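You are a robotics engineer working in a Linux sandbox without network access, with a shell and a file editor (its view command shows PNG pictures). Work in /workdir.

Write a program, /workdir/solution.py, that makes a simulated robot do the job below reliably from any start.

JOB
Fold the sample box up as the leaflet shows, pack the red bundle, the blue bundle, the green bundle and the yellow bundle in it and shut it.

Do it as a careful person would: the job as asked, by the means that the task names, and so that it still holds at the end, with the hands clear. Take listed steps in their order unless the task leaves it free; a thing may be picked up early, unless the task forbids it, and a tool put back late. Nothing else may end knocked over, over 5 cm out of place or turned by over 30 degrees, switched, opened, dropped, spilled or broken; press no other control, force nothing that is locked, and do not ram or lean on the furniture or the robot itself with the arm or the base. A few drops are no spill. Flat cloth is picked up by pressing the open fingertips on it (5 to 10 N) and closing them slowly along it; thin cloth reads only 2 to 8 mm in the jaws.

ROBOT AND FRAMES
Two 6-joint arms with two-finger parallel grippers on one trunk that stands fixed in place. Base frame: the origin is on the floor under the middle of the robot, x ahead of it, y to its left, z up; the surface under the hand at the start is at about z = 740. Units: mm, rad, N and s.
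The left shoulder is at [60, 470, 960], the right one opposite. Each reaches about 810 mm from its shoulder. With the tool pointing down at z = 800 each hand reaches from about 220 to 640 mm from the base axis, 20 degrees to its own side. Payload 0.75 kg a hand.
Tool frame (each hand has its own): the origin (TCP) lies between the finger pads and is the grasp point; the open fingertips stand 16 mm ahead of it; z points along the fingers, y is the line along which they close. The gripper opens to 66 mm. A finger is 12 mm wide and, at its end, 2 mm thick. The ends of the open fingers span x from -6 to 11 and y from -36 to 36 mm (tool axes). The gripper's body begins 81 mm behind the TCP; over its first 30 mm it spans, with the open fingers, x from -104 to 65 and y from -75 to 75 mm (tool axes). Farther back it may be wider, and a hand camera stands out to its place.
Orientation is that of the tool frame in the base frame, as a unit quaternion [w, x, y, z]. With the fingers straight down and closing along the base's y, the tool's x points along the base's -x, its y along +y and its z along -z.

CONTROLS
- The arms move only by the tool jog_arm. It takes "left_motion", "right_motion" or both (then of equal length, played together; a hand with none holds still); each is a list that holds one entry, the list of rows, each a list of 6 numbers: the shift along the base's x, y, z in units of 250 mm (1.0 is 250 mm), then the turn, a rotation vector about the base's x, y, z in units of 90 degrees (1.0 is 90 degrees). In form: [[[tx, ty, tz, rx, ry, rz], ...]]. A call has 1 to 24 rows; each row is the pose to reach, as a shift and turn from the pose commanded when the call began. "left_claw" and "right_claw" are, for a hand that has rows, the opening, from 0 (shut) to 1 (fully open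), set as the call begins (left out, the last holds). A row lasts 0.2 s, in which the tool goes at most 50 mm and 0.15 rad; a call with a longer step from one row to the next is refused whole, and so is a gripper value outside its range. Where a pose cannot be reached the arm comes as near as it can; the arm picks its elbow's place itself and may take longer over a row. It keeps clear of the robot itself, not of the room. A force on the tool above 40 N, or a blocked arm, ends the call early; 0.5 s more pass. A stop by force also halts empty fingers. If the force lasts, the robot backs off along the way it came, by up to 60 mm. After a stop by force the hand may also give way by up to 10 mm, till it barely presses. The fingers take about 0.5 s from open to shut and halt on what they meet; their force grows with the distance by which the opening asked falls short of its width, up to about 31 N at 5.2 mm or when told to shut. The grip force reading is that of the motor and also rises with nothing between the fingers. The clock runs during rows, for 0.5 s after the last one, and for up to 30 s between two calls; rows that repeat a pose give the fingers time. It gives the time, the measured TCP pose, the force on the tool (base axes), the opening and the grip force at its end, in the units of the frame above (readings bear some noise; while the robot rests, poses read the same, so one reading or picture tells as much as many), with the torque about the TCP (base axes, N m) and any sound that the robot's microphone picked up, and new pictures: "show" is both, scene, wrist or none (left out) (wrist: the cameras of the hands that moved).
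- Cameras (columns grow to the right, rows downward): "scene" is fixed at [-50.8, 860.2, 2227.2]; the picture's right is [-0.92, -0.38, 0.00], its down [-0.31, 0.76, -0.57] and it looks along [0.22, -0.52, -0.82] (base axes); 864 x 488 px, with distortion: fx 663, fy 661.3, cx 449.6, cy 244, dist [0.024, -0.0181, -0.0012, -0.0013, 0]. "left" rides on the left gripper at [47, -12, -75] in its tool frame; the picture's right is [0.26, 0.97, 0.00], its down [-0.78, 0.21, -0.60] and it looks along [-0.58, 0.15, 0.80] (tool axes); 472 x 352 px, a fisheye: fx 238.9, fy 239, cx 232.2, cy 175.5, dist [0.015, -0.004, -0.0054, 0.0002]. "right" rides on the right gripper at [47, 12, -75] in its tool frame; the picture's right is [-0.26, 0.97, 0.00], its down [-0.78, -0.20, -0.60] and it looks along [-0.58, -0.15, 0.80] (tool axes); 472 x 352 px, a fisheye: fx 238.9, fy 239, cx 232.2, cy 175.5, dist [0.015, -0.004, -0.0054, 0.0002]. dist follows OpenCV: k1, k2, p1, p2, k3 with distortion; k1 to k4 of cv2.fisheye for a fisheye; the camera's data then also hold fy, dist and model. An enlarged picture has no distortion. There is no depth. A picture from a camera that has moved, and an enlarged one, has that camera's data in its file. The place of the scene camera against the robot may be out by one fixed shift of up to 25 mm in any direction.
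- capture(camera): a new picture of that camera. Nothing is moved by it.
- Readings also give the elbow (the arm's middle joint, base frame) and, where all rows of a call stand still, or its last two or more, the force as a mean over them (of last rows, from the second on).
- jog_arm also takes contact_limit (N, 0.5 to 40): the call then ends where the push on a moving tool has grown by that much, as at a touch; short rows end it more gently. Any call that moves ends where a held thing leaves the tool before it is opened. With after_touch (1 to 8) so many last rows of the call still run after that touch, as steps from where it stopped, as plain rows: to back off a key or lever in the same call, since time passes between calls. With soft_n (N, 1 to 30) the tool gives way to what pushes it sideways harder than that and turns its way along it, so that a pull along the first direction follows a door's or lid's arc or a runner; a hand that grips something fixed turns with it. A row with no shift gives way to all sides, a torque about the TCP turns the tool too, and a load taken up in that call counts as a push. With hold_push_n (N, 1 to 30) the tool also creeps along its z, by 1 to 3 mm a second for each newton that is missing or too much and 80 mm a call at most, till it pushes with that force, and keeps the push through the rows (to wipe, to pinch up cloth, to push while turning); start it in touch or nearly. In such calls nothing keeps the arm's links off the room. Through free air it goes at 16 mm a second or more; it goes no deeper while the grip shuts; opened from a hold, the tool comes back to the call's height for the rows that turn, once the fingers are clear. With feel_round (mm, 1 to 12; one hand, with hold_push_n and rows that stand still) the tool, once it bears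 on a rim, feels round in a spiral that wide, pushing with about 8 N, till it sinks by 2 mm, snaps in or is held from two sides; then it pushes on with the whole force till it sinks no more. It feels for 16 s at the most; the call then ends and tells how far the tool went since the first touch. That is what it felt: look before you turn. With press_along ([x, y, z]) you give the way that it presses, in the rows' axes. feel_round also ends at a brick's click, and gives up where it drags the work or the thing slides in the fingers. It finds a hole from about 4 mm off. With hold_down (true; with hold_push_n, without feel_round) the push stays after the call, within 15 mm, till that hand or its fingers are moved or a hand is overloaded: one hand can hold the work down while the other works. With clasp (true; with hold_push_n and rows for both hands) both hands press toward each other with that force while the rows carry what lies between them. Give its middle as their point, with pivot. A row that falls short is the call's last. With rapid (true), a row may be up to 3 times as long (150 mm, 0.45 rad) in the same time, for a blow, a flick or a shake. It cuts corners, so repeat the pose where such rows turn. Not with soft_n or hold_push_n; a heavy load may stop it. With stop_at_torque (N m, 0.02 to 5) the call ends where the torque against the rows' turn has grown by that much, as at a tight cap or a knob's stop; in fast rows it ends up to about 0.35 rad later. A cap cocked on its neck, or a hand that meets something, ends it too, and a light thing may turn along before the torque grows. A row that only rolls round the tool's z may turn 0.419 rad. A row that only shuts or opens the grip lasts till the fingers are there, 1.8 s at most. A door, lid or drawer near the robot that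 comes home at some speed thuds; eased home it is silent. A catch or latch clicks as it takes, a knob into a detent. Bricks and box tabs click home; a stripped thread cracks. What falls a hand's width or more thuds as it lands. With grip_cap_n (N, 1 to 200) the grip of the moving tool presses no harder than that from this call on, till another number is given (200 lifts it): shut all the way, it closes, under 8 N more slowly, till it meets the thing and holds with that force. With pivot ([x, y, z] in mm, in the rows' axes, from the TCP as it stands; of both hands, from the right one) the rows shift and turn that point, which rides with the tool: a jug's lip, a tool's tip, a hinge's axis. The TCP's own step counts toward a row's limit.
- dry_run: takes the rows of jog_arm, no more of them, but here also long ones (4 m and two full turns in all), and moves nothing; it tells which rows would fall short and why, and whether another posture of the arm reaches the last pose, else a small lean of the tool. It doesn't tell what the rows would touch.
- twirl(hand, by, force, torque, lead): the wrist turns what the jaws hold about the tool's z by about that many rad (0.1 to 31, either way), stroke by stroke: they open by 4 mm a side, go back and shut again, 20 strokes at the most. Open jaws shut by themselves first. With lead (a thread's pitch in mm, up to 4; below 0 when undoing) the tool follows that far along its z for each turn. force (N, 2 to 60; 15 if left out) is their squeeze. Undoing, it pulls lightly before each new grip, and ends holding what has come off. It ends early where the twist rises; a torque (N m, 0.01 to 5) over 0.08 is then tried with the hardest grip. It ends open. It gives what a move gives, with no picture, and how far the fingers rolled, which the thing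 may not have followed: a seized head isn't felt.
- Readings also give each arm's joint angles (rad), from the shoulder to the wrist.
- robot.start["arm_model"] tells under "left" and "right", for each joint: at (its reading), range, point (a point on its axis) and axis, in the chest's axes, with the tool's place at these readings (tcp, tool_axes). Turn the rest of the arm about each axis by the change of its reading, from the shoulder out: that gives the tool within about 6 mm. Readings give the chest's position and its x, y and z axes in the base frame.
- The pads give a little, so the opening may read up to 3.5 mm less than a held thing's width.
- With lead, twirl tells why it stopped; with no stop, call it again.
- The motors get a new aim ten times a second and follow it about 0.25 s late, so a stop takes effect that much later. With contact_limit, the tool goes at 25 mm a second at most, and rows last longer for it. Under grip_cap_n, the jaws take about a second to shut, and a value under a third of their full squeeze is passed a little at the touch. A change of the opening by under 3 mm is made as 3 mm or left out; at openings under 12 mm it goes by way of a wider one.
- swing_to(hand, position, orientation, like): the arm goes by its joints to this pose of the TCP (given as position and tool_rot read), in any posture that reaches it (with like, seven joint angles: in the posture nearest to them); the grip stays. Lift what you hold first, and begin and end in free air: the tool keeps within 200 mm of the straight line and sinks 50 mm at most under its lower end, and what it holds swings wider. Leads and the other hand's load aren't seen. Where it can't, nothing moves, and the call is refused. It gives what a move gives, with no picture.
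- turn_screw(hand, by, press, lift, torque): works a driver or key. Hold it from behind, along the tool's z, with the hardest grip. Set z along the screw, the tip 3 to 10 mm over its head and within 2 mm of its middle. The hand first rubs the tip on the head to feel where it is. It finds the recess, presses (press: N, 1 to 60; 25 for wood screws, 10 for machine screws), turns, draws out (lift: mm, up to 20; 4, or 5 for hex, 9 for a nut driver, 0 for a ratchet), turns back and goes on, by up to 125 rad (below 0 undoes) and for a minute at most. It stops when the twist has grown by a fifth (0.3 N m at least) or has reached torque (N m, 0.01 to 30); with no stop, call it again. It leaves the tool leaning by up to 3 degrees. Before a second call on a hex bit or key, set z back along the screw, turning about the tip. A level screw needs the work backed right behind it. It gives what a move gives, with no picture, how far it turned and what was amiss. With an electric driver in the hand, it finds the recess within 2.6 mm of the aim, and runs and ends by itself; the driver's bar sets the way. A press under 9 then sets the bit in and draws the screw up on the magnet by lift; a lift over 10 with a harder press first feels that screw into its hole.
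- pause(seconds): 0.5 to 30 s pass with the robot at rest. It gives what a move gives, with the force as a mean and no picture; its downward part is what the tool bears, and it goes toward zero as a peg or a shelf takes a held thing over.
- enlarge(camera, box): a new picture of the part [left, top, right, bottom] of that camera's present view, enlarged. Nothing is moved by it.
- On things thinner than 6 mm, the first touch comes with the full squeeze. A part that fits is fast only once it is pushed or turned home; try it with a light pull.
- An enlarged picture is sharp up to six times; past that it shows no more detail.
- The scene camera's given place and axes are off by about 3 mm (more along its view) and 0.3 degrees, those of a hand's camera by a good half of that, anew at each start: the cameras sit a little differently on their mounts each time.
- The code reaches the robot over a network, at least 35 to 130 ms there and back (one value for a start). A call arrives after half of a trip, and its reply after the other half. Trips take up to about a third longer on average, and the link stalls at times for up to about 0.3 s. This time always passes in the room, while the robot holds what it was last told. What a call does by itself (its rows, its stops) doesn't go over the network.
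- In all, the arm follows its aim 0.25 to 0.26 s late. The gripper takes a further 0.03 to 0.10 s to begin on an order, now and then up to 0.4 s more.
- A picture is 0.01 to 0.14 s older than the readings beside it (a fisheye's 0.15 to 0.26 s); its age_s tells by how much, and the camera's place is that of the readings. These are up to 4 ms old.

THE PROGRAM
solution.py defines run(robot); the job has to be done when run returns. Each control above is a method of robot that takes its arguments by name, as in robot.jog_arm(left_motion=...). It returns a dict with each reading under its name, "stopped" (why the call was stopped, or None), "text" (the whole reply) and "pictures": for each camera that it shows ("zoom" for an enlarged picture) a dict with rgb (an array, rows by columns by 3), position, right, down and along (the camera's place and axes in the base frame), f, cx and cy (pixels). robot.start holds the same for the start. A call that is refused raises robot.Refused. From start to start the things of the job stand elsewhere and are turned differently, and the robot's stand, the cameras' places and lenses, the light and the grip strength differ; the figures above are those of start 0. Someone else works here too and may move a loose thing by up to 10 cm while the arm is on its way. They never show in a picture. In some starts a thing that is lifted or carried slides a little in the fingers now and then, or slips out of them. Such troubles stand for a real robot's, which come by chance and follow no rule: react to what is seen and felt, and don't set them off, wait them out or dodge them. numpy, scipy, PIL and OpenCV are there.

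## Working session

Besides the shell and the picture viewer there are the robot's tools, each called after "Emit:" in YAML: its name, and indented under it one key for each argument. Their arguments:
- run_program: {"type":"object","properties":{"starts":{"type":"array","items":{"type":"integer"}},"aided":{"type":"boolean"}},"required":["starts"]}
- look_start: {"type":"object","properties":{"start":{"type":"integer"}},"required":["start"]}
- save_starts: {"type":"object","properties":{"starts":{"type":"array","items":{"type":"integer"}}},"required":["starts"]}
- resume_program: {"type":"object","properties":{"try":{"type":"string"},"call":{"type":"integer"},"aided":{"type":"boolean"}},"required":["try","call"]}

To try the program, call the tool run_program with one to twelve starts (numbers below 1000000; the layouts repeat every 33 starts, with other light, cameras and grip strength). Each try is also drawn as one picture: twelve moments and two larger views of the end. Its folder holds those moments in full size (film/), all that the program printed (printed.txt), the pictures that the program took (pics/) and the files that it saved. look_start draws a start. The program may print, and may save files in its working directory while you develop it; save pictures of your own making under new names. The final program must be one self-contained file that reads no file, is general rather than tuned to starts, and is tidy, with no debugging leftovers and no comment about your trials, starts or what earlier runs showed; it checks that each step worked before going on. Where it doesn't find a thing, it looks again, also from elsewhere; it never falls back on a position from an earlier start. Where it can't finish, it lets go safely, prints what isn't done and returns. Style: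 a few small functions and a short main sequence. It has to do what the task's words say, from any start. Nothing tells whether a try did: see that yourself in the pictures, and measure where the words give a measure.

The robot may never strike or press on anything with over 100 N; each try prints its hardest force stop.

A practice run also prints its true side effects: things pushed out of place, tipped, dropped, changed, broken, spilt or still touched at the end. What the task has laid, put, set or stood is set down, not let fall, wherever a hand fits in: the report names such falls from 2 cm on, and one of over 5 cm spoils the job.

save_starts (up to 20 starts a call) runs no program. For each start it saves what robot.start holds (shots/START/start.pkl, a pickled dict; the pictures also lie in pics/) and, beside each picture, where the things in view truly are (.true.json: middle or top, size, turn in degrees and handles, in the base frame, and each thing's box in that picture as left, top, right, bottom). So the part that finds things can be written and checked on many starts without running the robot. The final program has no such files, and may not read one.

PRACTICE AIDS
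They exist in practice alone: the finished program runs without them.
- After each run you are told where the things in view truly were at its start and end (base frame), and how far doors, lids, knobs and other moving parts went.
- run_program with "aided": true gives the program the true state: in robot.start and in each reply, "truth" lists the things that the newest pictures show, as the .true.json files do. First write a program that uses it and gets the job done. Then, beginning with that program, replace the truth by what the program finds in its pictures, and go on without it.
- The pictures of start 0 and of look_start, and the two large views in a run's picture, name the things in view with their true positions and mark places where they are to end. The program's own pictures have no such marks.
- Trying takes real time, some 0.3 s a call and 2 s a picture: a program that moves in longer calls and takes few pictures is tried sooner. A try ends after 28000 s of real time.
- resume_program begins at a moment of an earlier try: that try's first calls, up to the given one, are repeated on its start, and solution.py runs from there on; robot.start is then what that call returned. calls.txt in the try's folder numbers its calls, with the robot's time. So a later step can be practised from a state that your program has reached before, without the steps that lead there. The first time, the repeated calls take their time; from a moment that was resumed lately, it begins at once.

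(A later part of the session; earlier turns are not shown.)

View /tmp/sheet0.png

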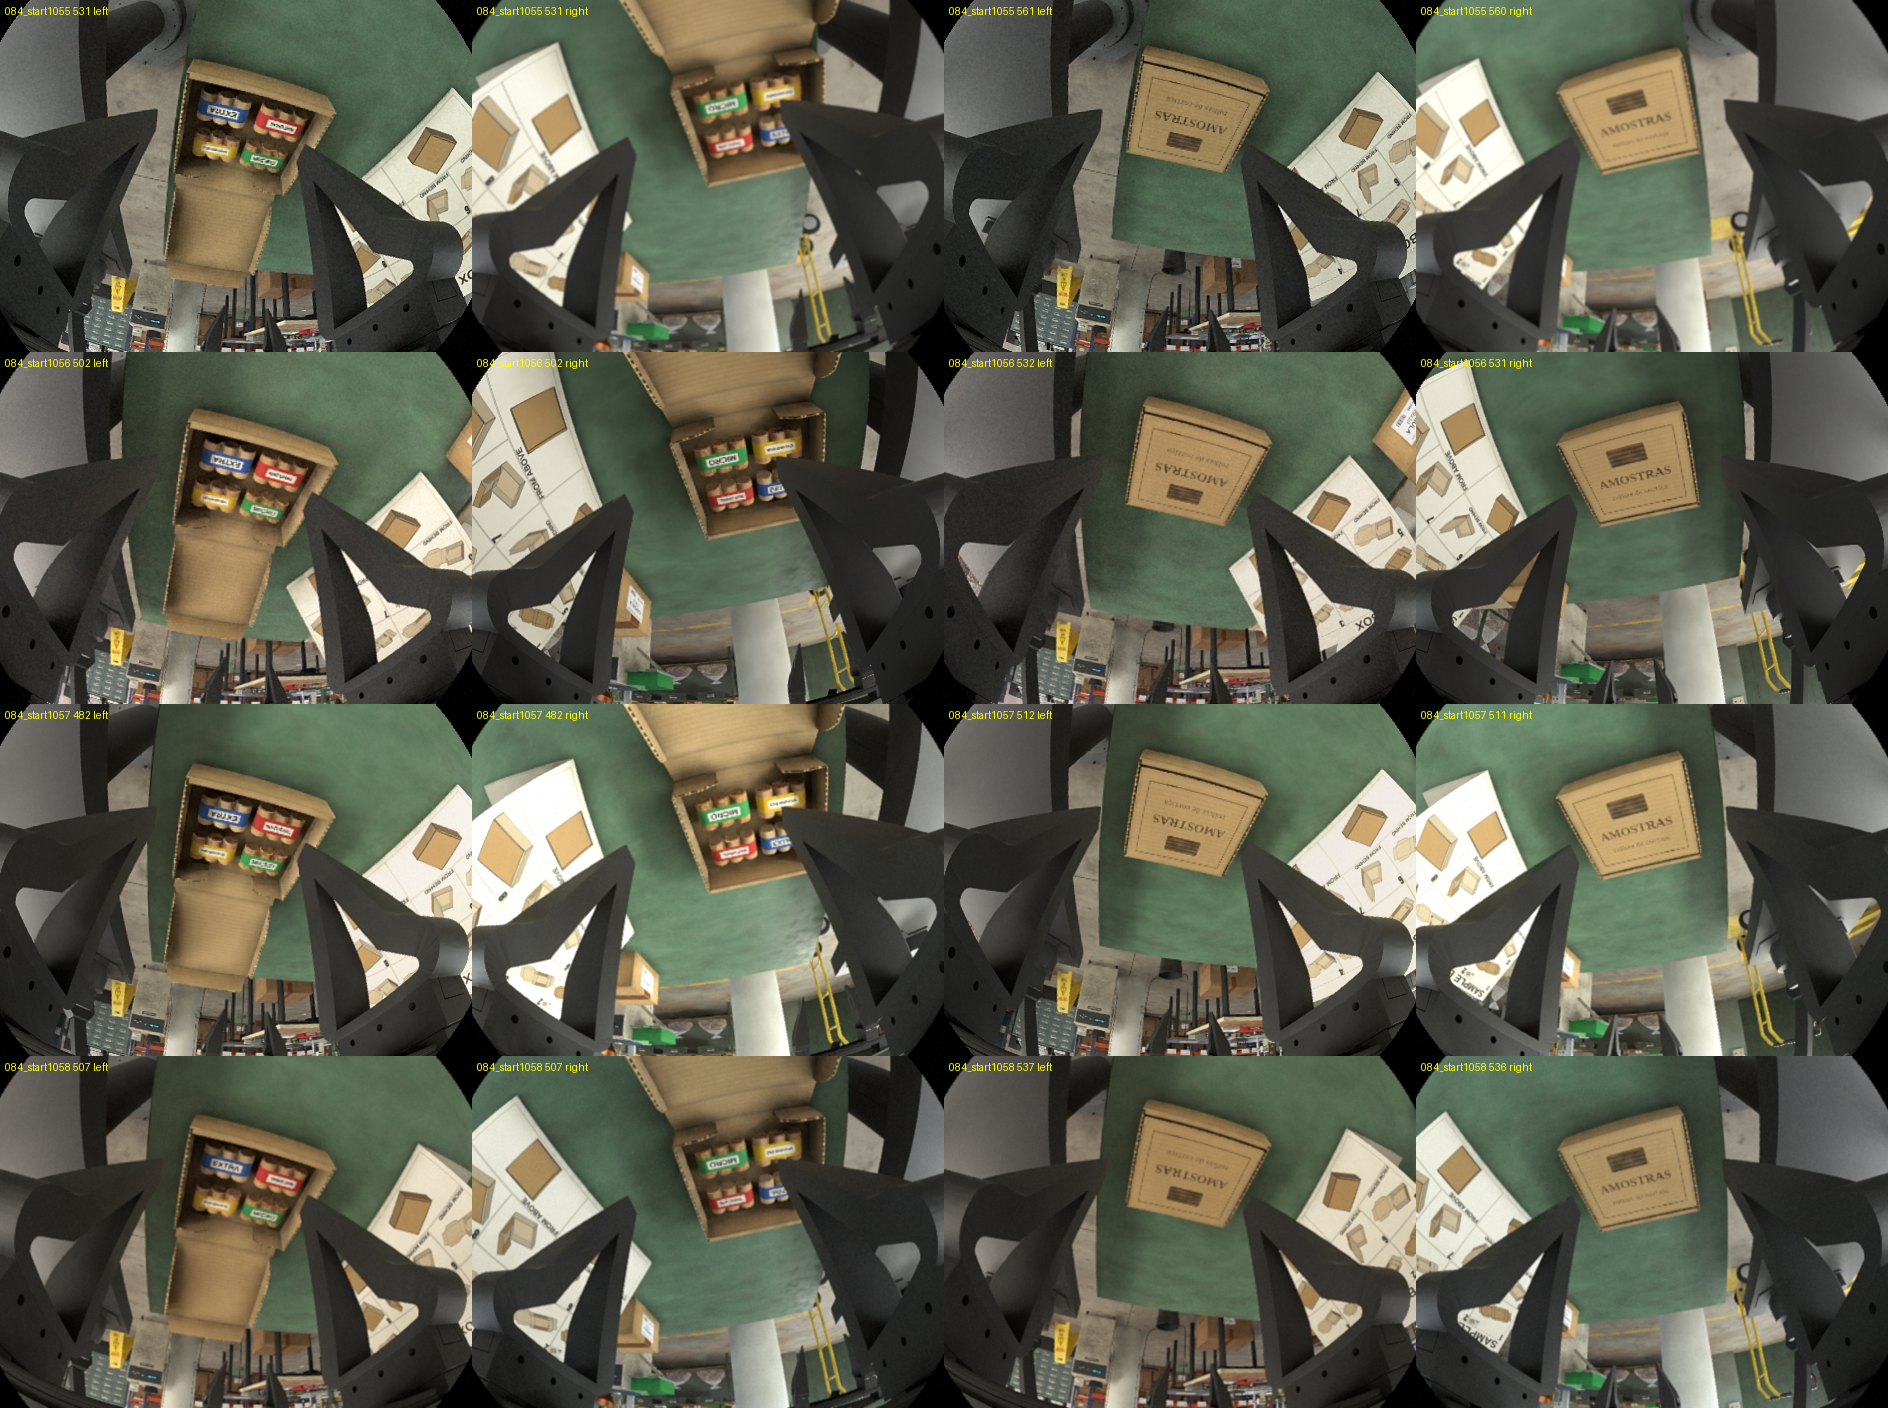

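View /tmp/sheet1.png

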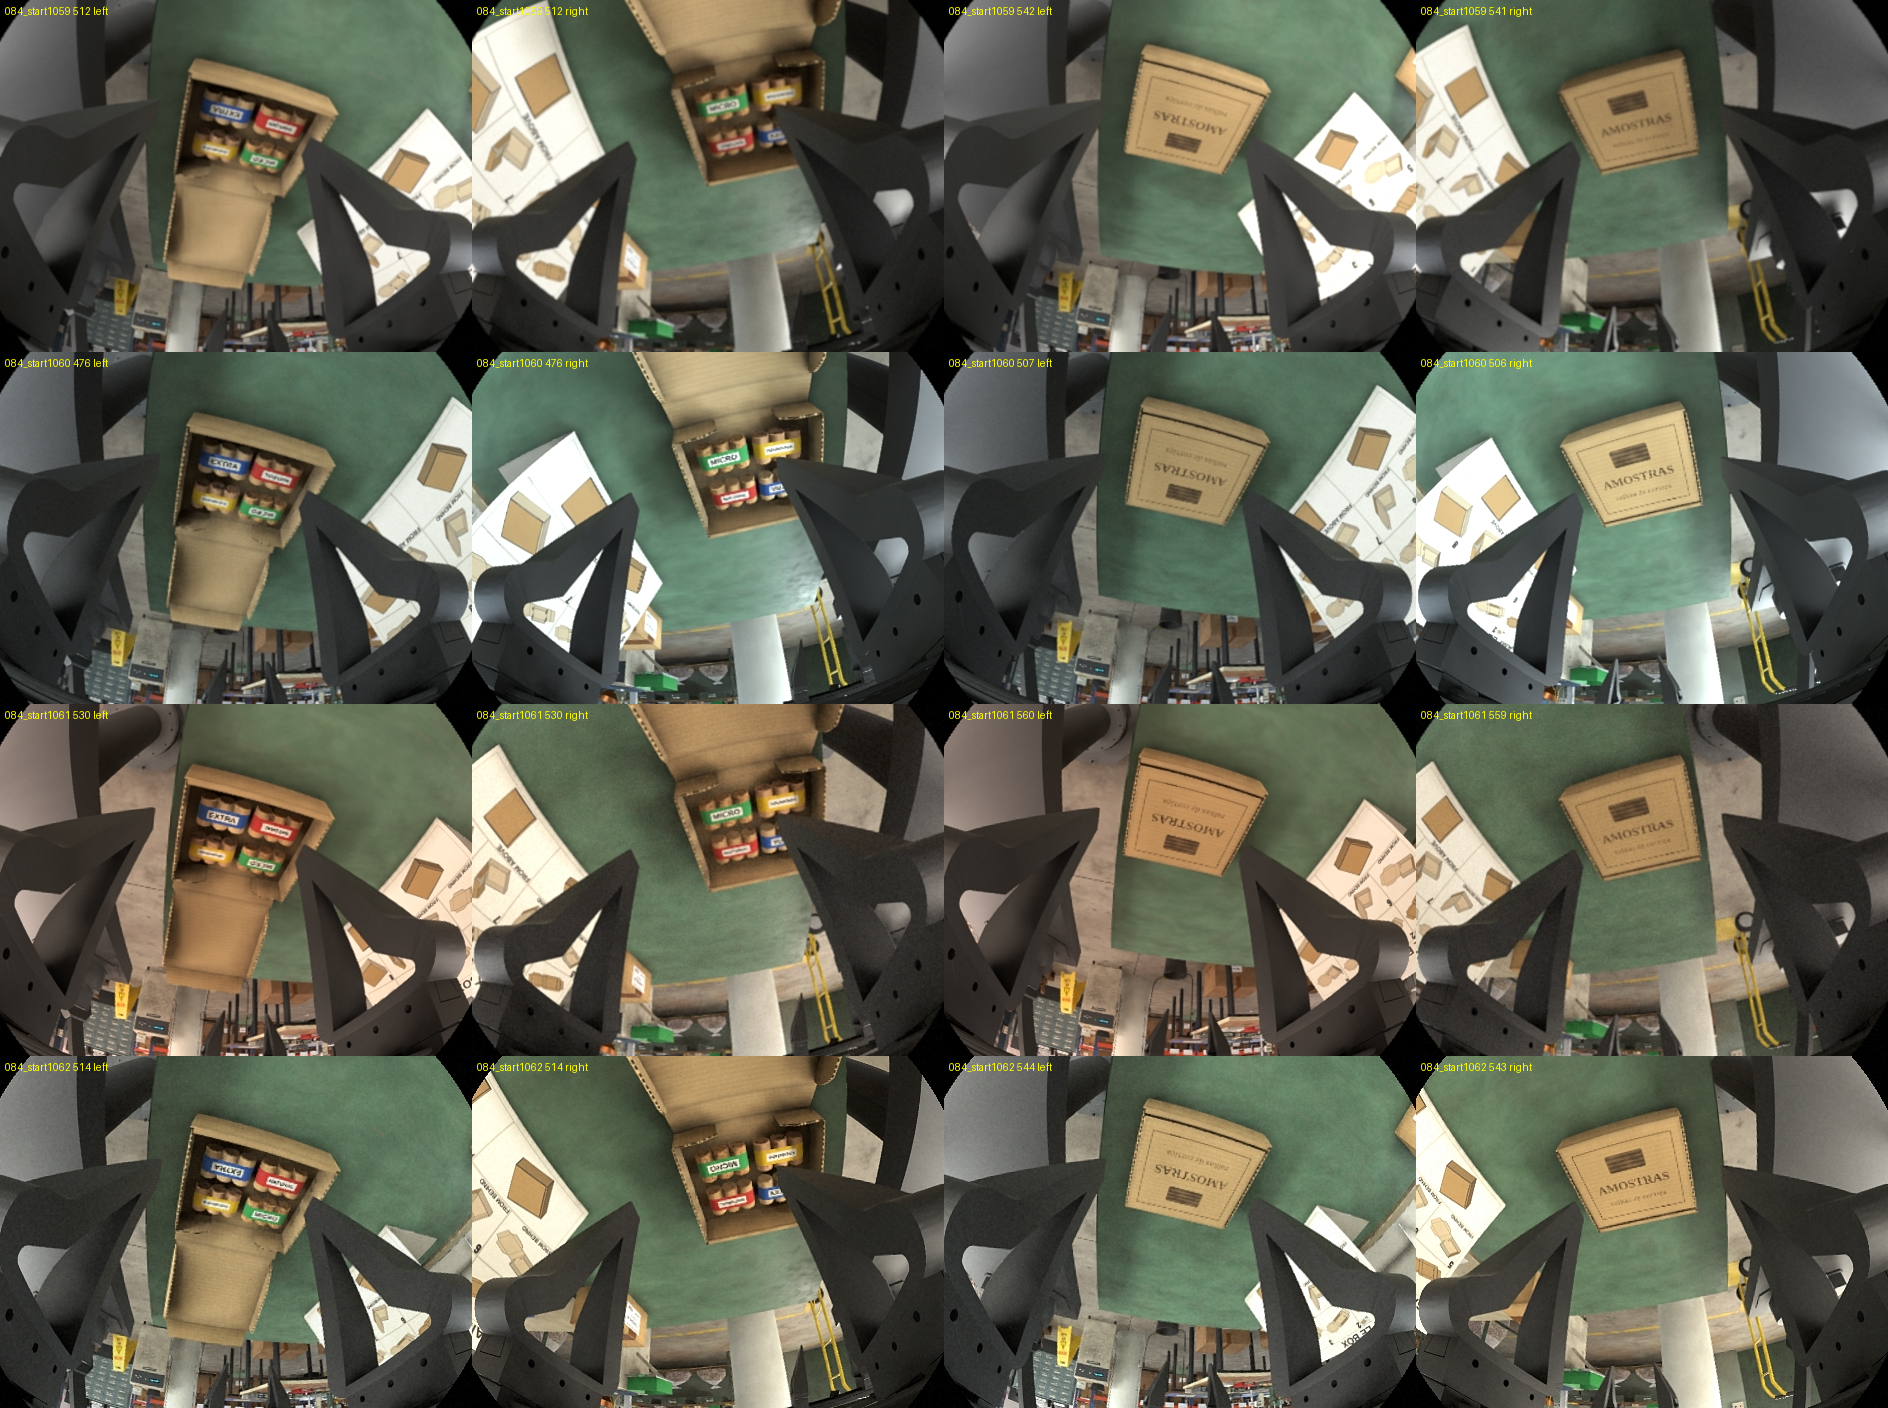

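View /tmp/sheet2.png

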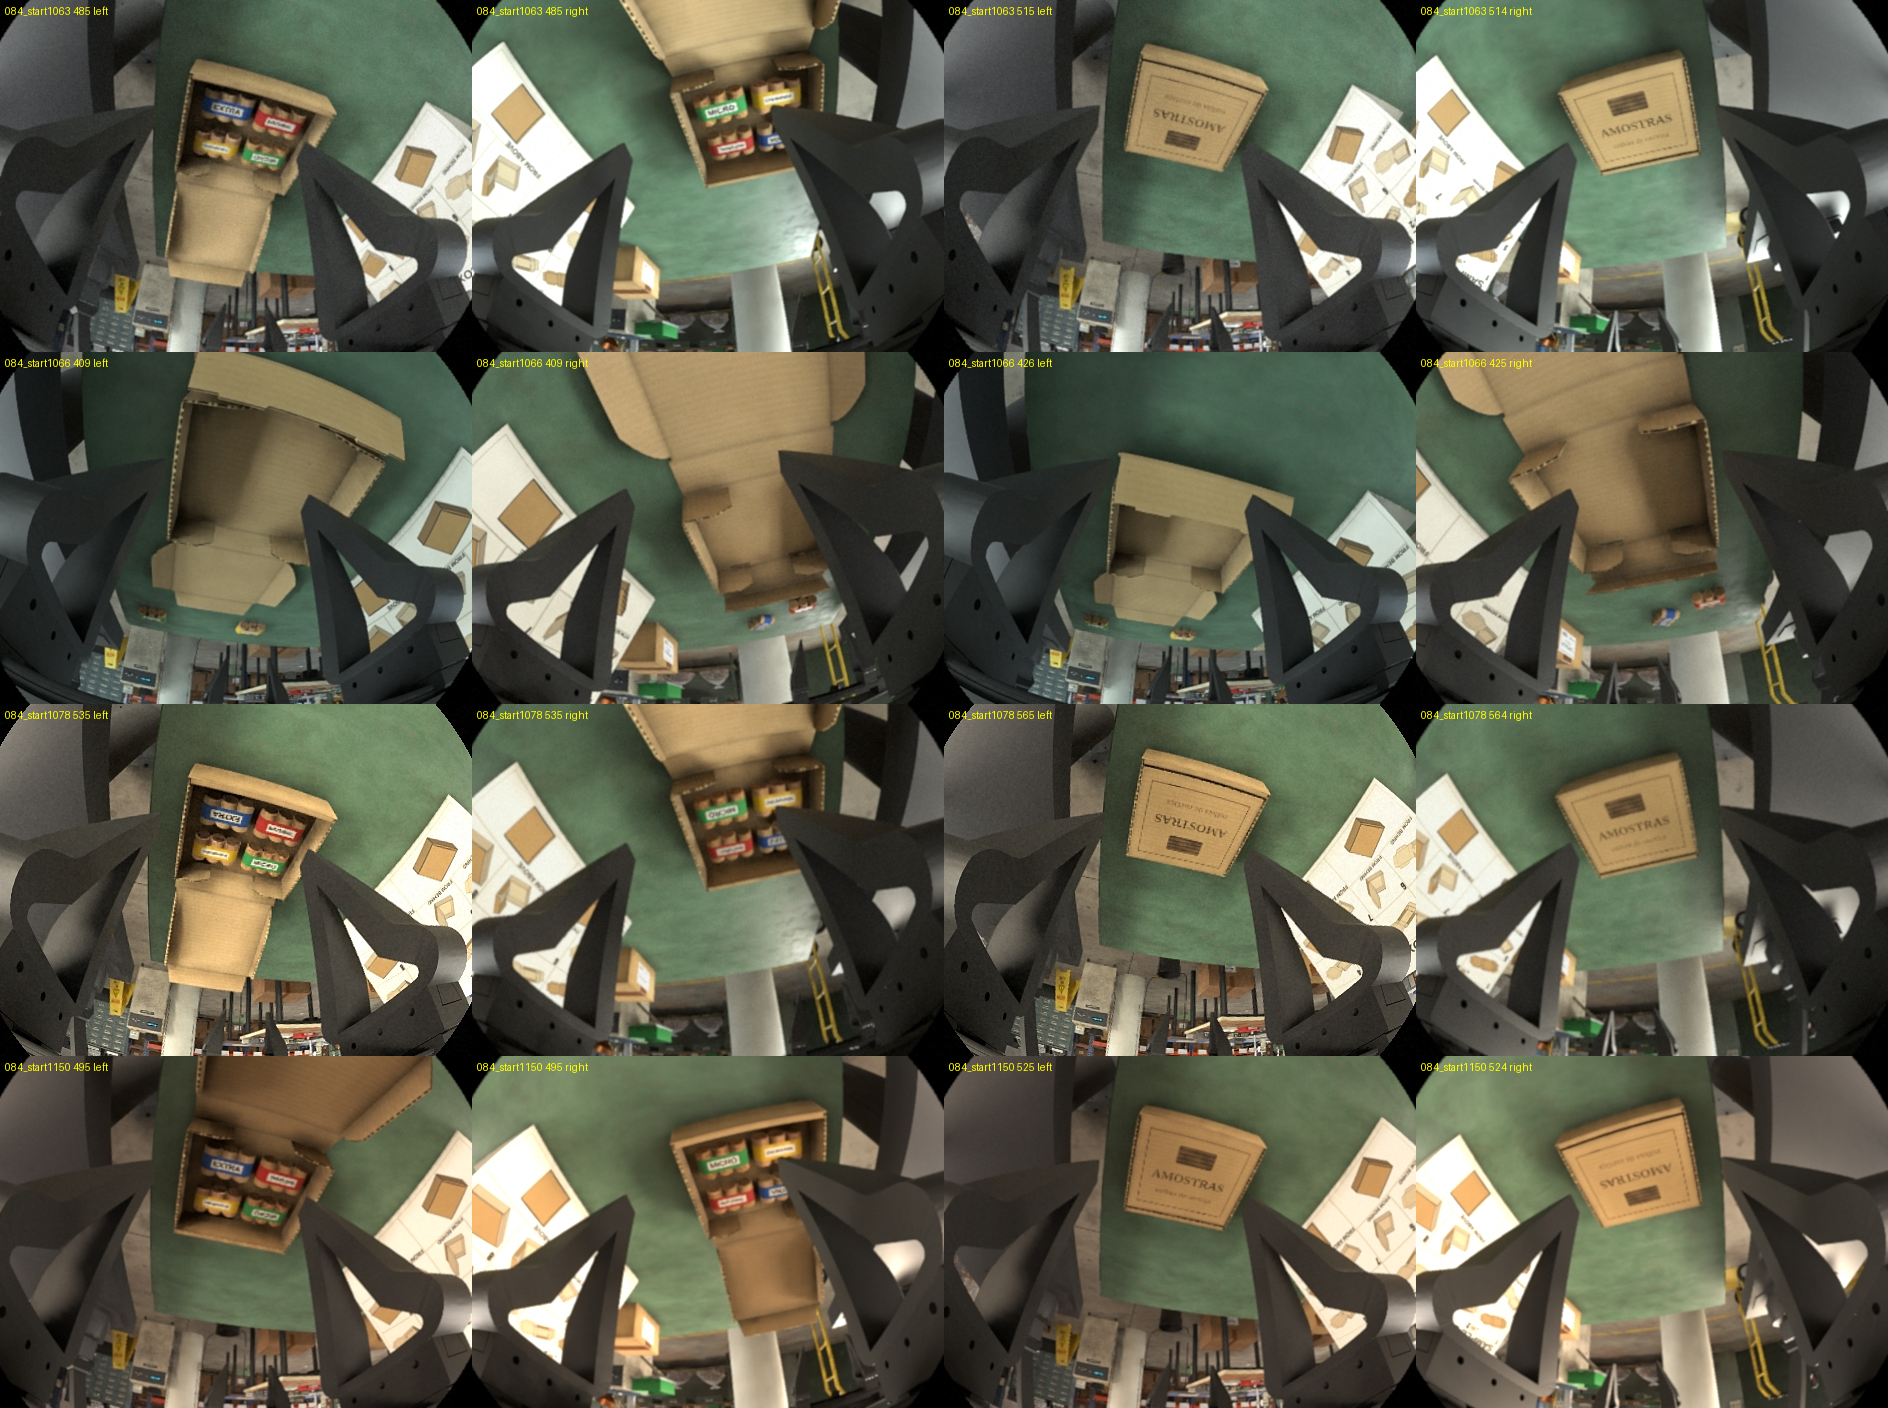

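```bash
cd /workdir; cat src/4_fold.py
```

```text
# ---- The hands at the box ------------------------------------------------------------------------

UPRIGHT = vec([0, -1, 0], [-1, 0, 0], [0, 0, -1]).T


def hand(arm, lean=0, turn=0):
    """The axes, in the box's frame, of a hand that leans back toward its own end of the box.
    It closes along x, or along y when turned by 90."""
    return turned(x=arm.end * lean, z=arm.end * turn + 90 - 90 * arm.end) @ UPRIGHT


class Job(Rig):
    """The rig with the box and the bundles. front is the arm at the front wall's end of the box,
    back the one at the lid's end. Poses are given in the box's frame."""

    def __init__(self, robot):
        super().__init__(robot)
        self.box = self.front = self.back = None
        self.bundles, self.views_of_box = {}, []
        self.mat = np.zeros(GRID.shape[:2], bool)  # where bare mat has been seen
        self.reserved = np.zeros(GRID.shape[:2], bool)  # where the work on the box needs room

    def go(self, paths, **options):
        self.move({arm: [self.box.at(*pose) for pose in path] for arm, path in paths.items()}, **options)

    def lead(self, arm, *poses, jaws=None, **options):
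        """Move one hand alone."""
        self.go({arm: poses}, jaws={} if jaws is None else {arm: jaws}, **options)

    def fingertip(self, arm, q):
        return self.box.local(arm.pose(q)[0])

    def steer(self, arm, axes, toward=(0, 0, 0), width=0, corner=True):
        """From now on steer the tip of the finger on that side: its lower corner, or its middle."""
        low = 4.5 * np.clip(10 * axes[2, 0], -1, 1) if corner else 0
        arm.point = vec(2.5 - low, self.box.side * np.sign(axes[:, 1] @ toward) * width / 2, 0)

    def approach(self, poses, jaws, height=100):
        """Bring each hand over its pose, with that opening."""
        self.go({arm: [(vec(*pose[0][:2], height), pose[1])] for arm, pose in poses.items()},
                jaws=jaws, grip_cap_n=200)

    def press(self, arm, point, axes, force=16):
        """Set the fingertips down on a point and keep pressing there."""
        self.holder = arm
        self.lead(arm, (point + 12 * UP, axes), step=25)
        self.lead(arm, (point, axes), (point, axes, -force * UP), step=10)

    def brace(self, arm, pose, jaws, spot, lean=35, spread=50, height=100):
        """Bring a hand over its first pose, and let the other hold the card down at a spot."""
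        holder = self.back if arm is self.front else self.front
        point, axes = vec(*spot, 2 * HALF_CARD), hand(holder, lean)
        self.steer(holder, axes)
        self.approach({arm: pose, holder: (point, axes)}, {arm: jaws, holder: spread}, height)
        self.press(holder, point, axes)

    def look(self, focus=60, guesses=({},), **ranges):
        """Look at the box, most closely at that y, to find its place and creases. The creases named
        may lie anywhere in their ranges; of several guesses at them the best is kept."""
        boxes = [self.box.copy(**angles) for angles in guesses]
        top = max(box.height() for box in boxes)
        x, y = np.clip(self.box.world(vec(0, focus, 0))[:2], (350, -90), (410, 90))
        for arm in self.arms:
            arm.point = np.zeros(3)
        self.rise(self.arms, max(95, top + 35))
        self.unwind()
        views = []
        for aside in (50, -50):
            poses = {arm: [(vec(x + arm.sign * aside, y + arm.sign * 145, TABLE + max(150, top + 70)),
                            turned(x=-arm.sign * 10, z=-arm.sign * 90) @ DOWN)] for arm in self.arms}
            views += self.views(poses, jaws=dict.fromkeys(poses, OPEN), grip_cap_n=200)
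        self.resync()
        found = [track(views, box, ranges) for box in boxes]
        self.box, self.views_of_box = max(found, key=lambda box_and_views: likeness(*box_and_views))


# ---- Folding -------------------------------------------------------------------------------------

DOUBLE_WALL = 'front_wall', 'wall_top', 'inner_wall'
HOLDING_SPOT = (45, 22)  # where the base is held down while the front wall is worked


def sprung_back(angle):
    """Where a crease comes to rest after it has been held at that angle."""
    return 0.65 * (angle - 14.5)


def drag(job, goal, force=12):
    """Slide the box toward a place under two shut fingertips. It lags in turning, so they turn farther."""
    way = job.box.gap_to(goal) * [1, 1, 1.35]
    stages = [Box(job.box.place + u * way, job.box.side) for u in np.linspace(0, 1, 4)]

    def awkwardness(spot):
        overreach = max(max(300 - x, x - 490, 0) for x, _, _ in (stage.world(spot) for stage in stages))
        return overreach + 0.1 * norm(spot[:2] - [0, 230 * (spot[1] > 150)])

    poses, paths = {}, {}
    for arm, rows in ((job.front, [-15]), (job.back, [230, 200, 165])):
        spot = min((vec(x, y, 3) for x in (0, -35, 35, -70, 70) for y in rows), key=awkwardness)
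        poses[arm] = spot, hand(arm, 22)
        shift = stages[-1].world(spot) - stages[0].world(spot)
        push = force * (0.6 * shift / max(norm(shift), 2) - UP)
        paths[arm] = [(*stage.at(*poses[arm])[:2], push) for stage in stages]
        job.steer(arm, hand(arm, 22))
    job.approach(poses, dict.fromkeys(poses, 0))
    job.go({arm: [(spot + 10 * UP, axes)] for arm, (spot, axes) in poses.items()})
    job.go({arm: [pose, (*pose, -force * UP)] for arm, pose in poses.items()}, step=10)
    job.move(paths, step=12)
    job.box.put(stages[-1].place)
    job.go({arm: [(*pose, -force * UP)] for arm, pose in poses.items()})


def pull(job, goal):
    """Take the box by its front wall and slide it to a place."""
    arm = job.front
    astride = (0, -87.5, 30), hand(arm, 0, 90)
    job.steer(arm, astride[1])
    job.approach({arm: astride}, {arm: 34})
    job.lead(arm, astride, step=15)
    job.lead(arm, astride, jaws=0, grip_cap_n=10, hold=4)
    job.box.put(job.box.place + job.box.gap_to(goal))
    job.lead(arm, astride, step=12, hold=1)
    job.lead(arm, astride, jaws=34, hold=2)


class Pinch:
    """A hand that spans a flat panel, from just inside its crease to its edge, and rolls inward."""

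    def __init__(self, arm, panel, along):
        self.arm, self.out, self.depth = arm, outward(panel), DEPTH[panel]
        self.axes = hand(arm, 0, 90 * abs(self.out[1]))
        self.spot = panel_axes({}, panel, along)[0] - 11 * self.out
        self.force, self.most_roll = 13.0, 90

    def pose(self, height, roll=0, load=0, pull=0):
        """The pose of the inner fingertip; at no roll the outer one stands lower, on the mat."""
        angle = np.radians(min(roll, self.most_roll)) - 3.5 / (self.depth + 14)
        axes = rotation(np.cross(self.out, UP) * angle) @ self.axes
        return vec(*self.spot[:2], height), axes, -load * self.force * UP - pull * self.out

    def follow_inner_finger(self, job, width):
        job.steer(self.arm, self.axes, -self.out, width)
        self.spot = job.fingertip(self.arm, self.arm.goal)


def crimp(job, pinches, roll):
    """Start flat panels, one for each hand, so that their edges stay off the mat."""
    def go(*steps, **options):
        job.go({pinch.arm: [pinch.pose(*step) for step in steps] for pinch in pinches}, **options)

    for pinch in pinches:
        job.steer(pinch.arm, pinch.axes, -pinch.out, pinch.depth + 16.7)
    go([70], jaws={pinch.arm: pinch.depth + 16.7 for pinch in pinches}, grip_cap_n=200)
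    go([20], [8], [2.5], [2.5, 0, 1], step=15)
    for pinch in pinches:
        pinch.follow_inner_finger(job, pinch.depth + 9)
    go([2.5, 0, 1], jaws={pinch.arm: pinch.depth - 14 for pinch in pinches}, grip_cap_n=13, hold=4)
    for stage in ((1, 1), (2, 3), (5, 8), (12, 16, 20), (24, 28), (roll,)):
        for pinch in pinches:
            pinch.force = np.clip(pinch.force + 0.6 * (24.5 - pinch.arm.support), 12, 28)
            if stage[0] > 20:
                pinch.follow_inner_finger(job, pinch.arm.width + 3)
        go(*[(2.5, angle, 1, min(angle, 3)) for angle in stage])
        for pinch in pinches:
            if pinch.arm.width < pinch.depth - 8:  # the edge has slipped from the jaws
                pinch.most_roll = min(pinch.most_roll, stage[-1])
    job.pause(3)
    go([2.5, roll / 2, 0.6])
    go([4, roll / 2], [14, roll / 2], jaws={pinch.arm: pinch.arm.width + 12 for pinch in pinches})
    go([70], step=15)


def edge_contact(angles, panel, along, overlap=13):
    """Where a fingertip stands that pushes a panel by its edge, and the push that gives unit torque."""
    crease, way, normal = panel_axes(angles, panel, along)
    depth = DEPTH[panel]
    if normal[2] < 0.11:
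        return crease + (depth - overlap) * way - HALF_CARD * normal, normal / (depth - overlap)
    edge, out = crease + depth * way - HALF_CARD * normal, unit(way * [1, 1, 0])
    push = unit(min(0.3, normal[2]) * UP - out)
    return edge - min(overlap, edge[2] - 4) * (UP + 0.114 * out), push / (depth * max(push @ normal, 0.6))


def push_round(job, arm, panel, along, axes, top, hold_down, torque=200):
    """Push a started panel round its crease to the angle top, hold it there and let it spring back.
    hold_down is given the hand's first pose and opening, and braces the box."""
    def contact(angle, effort=0):
        point, push = edge_contact({panel: angle}, panel, along)
        return point, axes, push * effort

    now = start = job.box.angles[panel]
    angles = np.arange(start - 4, top + 25)
    arc = vec(*[contact(angle)[0] for angle in angles])
    outside = contact(start)[0] + 8 * outward(panel), axes
    job.steer(arm, axes, outward(panel), 40)
    hold_down(outside, 40)
    job.lead(arm, outside, step=15)
    effort = torque
    for stroke in range(22):
        aim = min(now + 16, top)
        job.lead(arm, contact(aim, effort * min(1, (aim - start) / (0.7 * start + 10))), step=8)
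        here = job.fingertip(arm, arm.q)
        now = max(start, angles[norm(arc - here, axis=1).argmin()])
        if now > top - 2.5 or effort >= 2.2 * torque:
            break
        if stroke:
            point, _, push = contact(aim, 1)
            lag = (point - here) @ unit(push)
            most = 2.2 if aim == top else 1.3
            effort = np.clip(effort + 0.25 * lag / norm(push), 0.4 * torque, most * torque)
    job.pause(4)
    easing = np.linspace(effort, -effort, 8).clip(0)
    job.lead(arm, *map(contact, np.linspace(now, 0.45 * now, 8), easing), step=12)
    job.rise([arm])
    job.box.angles[panel] = sprung_back(now)


def fold_side(job, arm, side, top):
    """Stand a side wall up; the base bends its ears outward on the way."""
    spot = -35 * outward(side)[0], 0
    push_round(job, arm, side, 0, hand(arm, 35), top, lambda pose, jaws: job.brace(arm, pose, jaws, spot))
    job.box.angles.update(dict.fromkeys(children(side), -33))


def fold_on_lid(job, panel, along, axes, spot, top):
    """Bend a wing or the flap in. For that the other hand rocks the box back, by a spot on the raised
    lid, until the lid lies on the mat; afterwards it rocks the box forward by its front wall."""
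    arm, holder, holding = job.back, job.front, hand(job.front, 35)
    height, wall = job.box.height() + 25, job.box.angles['back_wall']

    def swung(point, angle):
        crease = vec(0, PANELS['back_wall'].pivot[1], HALF_CARD)
        return crease + turned(x=angle) @ (vec(*point) - crease), holding

    back = [swung((*spot, 2 * HALF_CARD), angle) for angle in np.linspace(wall + 8, 0, 8)]
    forward = [swung((0, -84, 52), angle) for angle in np.linspace(-48, 0, 8)]

    def rock_back(pose, jaws):
        job.steer(holder, holding)
        job.approach({arm: pose, holder: back[0]}, {arm: jaws, holder: 50}, height)
        job.lead(holder, back[0], step=25)
        job.lead(holder, *back[:-1], step=12)
        job.press(holder, *back[-1])

    push_round(job, arm, panel, along, axes, top, rock_back)
    job.rise([arm], height + 30)
    job.lead(holder, *back[::-1], forward[0], step=20)
    job.lead(holder, *forward, step=14, hold=1)


def fold_ear(job, arm, ear, top, torque=80):
    """Bring an ear round from outside with one finger, overbend it with the other, then stand its
    side wall up again."""
    x, y = np.sign(PANELS[ear].pivot)
    start, axes = job.box.angles[ear], hand(arm, 35)

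    def contact(angle, load=0, gap=0):
        crease, way, normal = panel_axes({**job.box.angles, ear: angle}, ear, 110 * x)
        point = crease + 42 * way - (HALF_CARD + 4.5 * abs(normal[1]) + gap) * normal
        return vec(*point[:2], max(point[2], 15)), axes, normal * load * torque / 42

    job.steer(arm, axes, (x, 0, 0), 62, corner=False)
    job.brace(arm, contact(start, gap=9), 62, (-25 * x, -15 * y), lean=30)
    job.lead(arm, contact(start, gap=9), step=15)
    job.lead(arm, *[contact(angle, 1) for angle in np.linspace(start, 92, 10)], step=6)
    job.pause(1.5)
    released = contact(35, gap=5)
    aside, _, height = released[0]
    job.lead(arm, contact(75), contact(55), released, ((aside, 156 * y, height), axes), step=12)

    job.steer(arm, axes, (-x, 0, 0), 62, corner=False)
    job.lead(arm, ((64 * x, 156 * y, height), axes), contact(50, gap=6),
             contact(65, 0.3), contact(80, 0.5), contact(95, 0.6), step=10)
    job.lead(arm, *[contact(angle, 0.7) for angle in np.linspace(105, top, 5)], step=6)
    job.pause(3)
    job.lead(arm, *map(contact, np.linspace(top - 10, 75, 5)), step=10)
    job.rise([arm], 66)

    job.steer(arm, axes, (x, 0, 0), 62, corner=False)
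    upright = (95.5 * x, 45 * y, 36), axes, (-2 * x, 0, 0)
    job.lead(arm, ((122 * x, 45 * y, 66), axes), ((120 * x, 45 * y, 36), axes), upright, upright, step=12)
    job.lead(arm, ((112 * x, 45 * y, 36), axes), step=8)
    job.rise([arm])
    job.box.angles[ear] = sprung_back(top)


def lift_front(job):
    """Raise the front wall by the inner wall's edge."""
    arm, axes = job.front, hand(job.front, 0, 90)

    def contact(bend, effort=0):
        angles = dict(front_wall=np.interp(bend, (17, 45, 135), (0, 5, 86)),
                      wall_top=np.interp(bend, (17, 45), (0, 9)),
                      inner_wall=np.interp(bend, (17, 45), (17, 31)))
        point, push = edge_contact(angles, 'inner_wall', -25)
        return point, hand(arm, np.interp(bend, (100, 135), (0, 10)), 90), push * effort

    edge, bends = contact(17)[0], np.linspace(17, 135, 16)
    job.steer(arm, axes, (0, -1, 0), 56)
    job.brace(arm, (edge, axes), 56, HOLDING_SPOT, spread=30)
    job.lead(arm, (edge - [0, 8, 0], axes), step=15)
    job.lead(arm, (edge, axes, (0, 4, 0)), step=5)
    job.lead(arm, *map(contact, bends, np.interp(bends, (17, 130), (130, 100))), step=8)
    job.pause(3)
    job.lead(arm, *map(contact, range(125, 60, -12)), step=12)
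    job.rise([arm], 110)
    job.box.angles.update(front_wall=46, wall_top=1, inner_wall=19)


def start_roll(job):
    """Push the straight front wall upright, and its upper part over the ears and down inside."""
    arm = job.front

    def contact(angles, depth, effort=0, lean=0, down=0):
        crease, way, normal = panel_axes(dict(zip(DOUBLE_WALL, angles)), 'inner_wall', -25)
        push = normal * effort / (depth + 6) - down * UP
        return crease + depth * way - 2.5 * normal, hand(arm, lean, 90), push

    point, axes, _ = first = contact([job.box.angles[name] for name in DOUBLE_WALL], 18, 0, 30)
    job.steer(arm, axes, (0, 1, 0), 62)
    job.brace(arm, (point - [0, 45, 0], axes), 62, HOLDING_SPOT, spread=30, height=120)
    job.lead(arm, (point - [0, 30, 0], axes), step=15)
    for stage in ([first, contact((70, 8, 26), 18, 60, 30), contact((86, 10, 30), 18, 90, 25)],
                  [contact((88, 25, 38), 17, 180, 20), contact((88, 40, 44), 16, 200, 15)],
                  [contact((88, 55, 46), 15, 220, 8), contact((88, 70, 46), 15, 220)],
                  [contact((89, 85, 46), 15, 220)],
                  [contact((89, 85, 46), 28, 200), contact((89, 85, 50), 39, 200)]):
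        job.lead(arm, *stage, step=6, hold=3)
    for inner, width, effort in ((52, 50, 200), (55, 38, 200), (60, 30, 0)):
        job.steer(arm, axes, (0, 1, 0), width)
        job.lead(arm, contact((90, 88, inner), 37, effort, down=4), jaws=width, step=8, hold=2)


def restart_roll(job):
    """Push a front wall that has sprung open upright with the outer finger, and its upper part down
    inside with the inner one."""
    arm, start = job.front, job.box.angles['front_wall']

    def contact(angle, force=5, lean=45, depth=38, down=0):
        crease, way, normal = panel_axes(dict(front_wall=angle), 'front_wall', -25)
        return crease + depth * way - 2.5 * normal, hand(arm, lean, 90), force * normal - down * UP

    point, axes, _ = contact(start - 8)
    before = point - 35 * axes[:, 2], axes
    job.steer(arm, axes, (0, -1, 0), OPEN)
    job.brace(arm, before, OPEN, HOLDING_SPOT, spread=30, height=120)
    job.lead(arm, before, (point, axes), step=15)
    job.lead(arm, *map(contact, np.linspace(start, 90, 5)), step=6, hold=3)
    for width, pose in ((52, contact(90, 3)), (38, contact(90, 3)), (38, contact(90, 3, lean=0, down=3)),
                        (34, contact(90, 2, 0, 26, down=6)), (30, contact(90, 0, 0, 18, down=4))):
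        job.steer(arm, axes, (0, -1, 0), width)
        job.lead(arm, pose, jaws=width, step=6, hold=2)


def roll_front(job):
    """Roll the wall top and the inner wall over the ears and pinch the double wall shut."""
    arm, axes = job.front, hand(job.front, 0, 90)
    if job.box.angles['wall_top'] < 30:
        start_roll(job)
    else:
        restart_roll(job)
    job.steer(arm, axes)
    job.lead(arm, ((-25, -79, 15), axes), ((-25, -79, 6), axes, -4 * UP), step=4, hold=1)
    job.lead(arm, ((-25, -79, 6), axes, -10 * UP), hold=3)
    for y in (-86, -88, -90, -92):
        job.lead(arm, ((-25, y, 5), axes, -3 * UP), jaws=0, step=8, hold=12)
        if arm.width < 11:
            break
    job.lead(arm, ((-25, -87, 10), axes), jaws=25, hold=3)
    job.rise([arm], 110)
    job.box.angles.update(front_wall=90, wall_top=72, inner_wall=107)


def lock_front(job, squeeze):
    """Stroke the double wall downward until its tabs click into their slots, then press its top flat."""
    arm = job.front

    def astride(height, down=0):
        return (-25, -87.5, height), hand(arm, 0, 90), -down * UP

    def on_top(height, down=0):
        return (0, -87.5, height), hand(arm), -down * UP

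    job.steer(arm, hand(arm, 0, 90))
    job.approach({arm: astride(26)}, {arm: 34})
    job.lead(arm, astride(26), step=15)
    job.lead(arm, astride(26), jaws=0, grip_cap_n=squeeze, hold=6)
    for height, down in ((24, 8), (20, 14), (14, squeeze + 8), (10, 0)):
        job.lead(arm, astride(height, down), step=4, hold=1)
    job.lead(arm, astride(10), jaws=25, hold=3)
    job.rise([arm], 80)
    job.approach({arm: on_top(60)}, {arm: 60}, 80)
    job.lead(arm, on_top(60), step=15)
    for down in (5, 12, 17, 0):
        job.lead(arm, on_top(52, down), step=8, hold=3)
    job.box.angles.update(front_wall=90, wall_top=90, inner_wall=90)


def lift_lid(job):
    """Slip a finger under the flap and push the lid up until the back wall stands upright."""
    arm, axes = job.back, hand(job.back, 48, 90)

    def contact(angle, force=0, depth=22):
        angles = dict(job.box.angles, back_wall=min(angle, 88), lid=min(angle / 3, 12) + max(angle - 88, 0))
        crease, way, normal = panel_axes(angles, 'flap', 0)
        point = crease + depth * way - HALF_CARD * normal
        return vec(*point[:2], max(point[2], 3)), axes, force * normal

    start = job.box.angles['back_wall'] - 8
    under = contact(start)[0]
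    before = under + [0, 35, 0], axes
    job.steer(arm, axes, (0, 1, 0), 40, corner=False)
    job.brace(arm, before, 40, (-10, -10), height=max(100, job.box.height() + 25))
    job.lead(arm, before, step=15)
    job.lead(arm, (under + [0, 8, 0], axes), step=8)
    job.lead(arm, *[contact(angle, 1) for angle in np.linspace(start + 12, 92, 15)], step=18)
    job.pause(4)
    job.lead(arm, *map(contact, range(85, 20, -10)), step=18)
    job.lead(arm, (contact(25)[0] + [0, 45, 0], axes), step=18)
    job.box.angles.update(back_wall=36, lid=0)


def swing_lid(job):
    """Push the lid over from behind until it is just ajar. The other hand holds the front wall
    down, and then waits before it."""
    arm, holder, holding = job.back, job.front, hand(job.front, 35)

    def contact(angle, force=0, depth=None):
        wall, lean = min(angle - 3, 89), np.interp(angle, (60, 150), (55, 40))
        crease, way, normal = panel_axes(dict(back_wall=wall, lid=angle - wall), 'lid', 15)
        depth = depth or np.interp(angle, (120, 160), (155, 125))
        gap = max(0, (173 - depth) * np.tan(np.radians(109 - lean - angle))) if angle < 80 else 0
        push = force * normal * (angle > 50)
        return crease + depth * way - (HALF_CARD + gap) * normal, hand(arm, lean), push

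    start = max(18, job.box.angles['back_wall'] + job.box.angles['lid'] - 25)
    point, axes, _ = contact(start, depth=200)
    job.steer(holder, holding)
    arm.point = vec(-2, 0, 0)
    job.go({arm: [((15, point[1], job.box.height() + 50), axes)], holder: [((-35, -88, 110), holding)]},
           jaws={arm: 50, holder: 40}, grip_cap_n=200)
    job.press(holder, vec(-35, -88, 52), holding, force=10)
    job.lead(arm, (point, axes), contact(start), step=20)
    job.lead(arm, *[contact(angle, 1.5) for angle in np.linspace(start + 7, 130, 14)], step=18)
    job.lead(holder, ((-35, -88, 54), holding), ((-35, -100, 62), holding), ((-20, -150, 100), holding),
             ((0, -140, 130), hand(holder, 48, 90)), step=20)
    job.lead(arm, *[contact(angle, 1.5) for angle in range(137, 158, 5)], step=15)


def tuck_flap(job, bend=109):
    """Take the lid's front edge between open fingers, bend the flap in while the other hand backs
    the box, and roll the hand upright to press the lid home."""
    arm, backer, axes = job.front, job.back, hand(job.front, 48, 90)
    rest = np.clip(job.box.angles['flap'] - 4, 55, 65)

    def contact(ajar, part, force=0, gap=0):
        angles = dict(back_wall=90, lid=90 - ajar, flap=rest + part * (bend - rest))
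        crease, way, normal = panel_axes(angles, 'flap', 0)
        return crease + (24 + 2 * part) * way - (HALF_CARD + gap) * normal, axes, force * normal

    def behind(y=93, z=42, force=0):
        return (0, y, z), hand(backer, 50), (0, -force, 0)

    job.steer(arm, axes, -UP, 43, corner=False)
    job.lead(arm, contact(22, 0, gap=22), jaws=43)
    job.lead(arm, contact(22, 0, force=1), step=8)
    job.lead(backer, behind(-10, 135), behind(60, 130), behind(115, 80), behind(110), step=25)
    job.lead(backer, behind(force=0.7), step=8)
    extra = 0
    for ajar, part, width in ((21, 0.3, 43), (20, 0.55, 38), (19, 0.75, 34), (18, 0.9, 30), (17, 1, 30),
                              (16, 1, 30), (14, 1, 30), (12, 1, 30), (10.5, 1, 30)):
        force = np.clip(1 + part + extra, 0, 6)
        pose = contact(ajar, part, force)
        job.steer(arm, axes, -UP, width, corner=False)
        job.go({arm: [pose], backer: [behind(force=force)]}, jaws={arm: width}, step=5, hold=1)
        shift = job.fingertip(backer, backer.q)[1] - 93
        lag = pose[0][1] + shift - job.fingertip(arm, arm.q)[1]
        if lag > 7:
            raise Failed('the flap does not give')
        extra += 0.12 * lag
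    rolling = [((0, y + shift, z), hand(arm, lean, 90), -down * UP) for y, z, lean, down in (
        (-82, 57, 38, 0), (-85, 56, 25, 0), (-88, 55, 10, 1), (-88, 52, 0, 2), (-88, 52, 0, 7))]
    job.go({arm: rolling, backer: [behind(force=1)]}, jaws={arm: 34}, step=6, hold=8)
    job.lead(backer, behind(110), behind(130, 130), step=10)
    hold_lid(job, shift - 88)


def hold_lid(job, y):
    """Keep the lid's front edge down while the back wall, no longer backed, eases out."""
    arm, axes = job.front, hand(job.front, 0, 90)
    job.lead(arm, ((0, y, 52), axes, -11 * UP), hold=22)
    if job.fingertip(arm, arm.q)[2] > 57:
        raise Failed('the lid does not go home')
    job.lead(arm, ((0, y, 54), axes), ((0, y, 130), axes), step=10)
    job.box.angles.update(back_wall=88, lid=93, flap=87)
```

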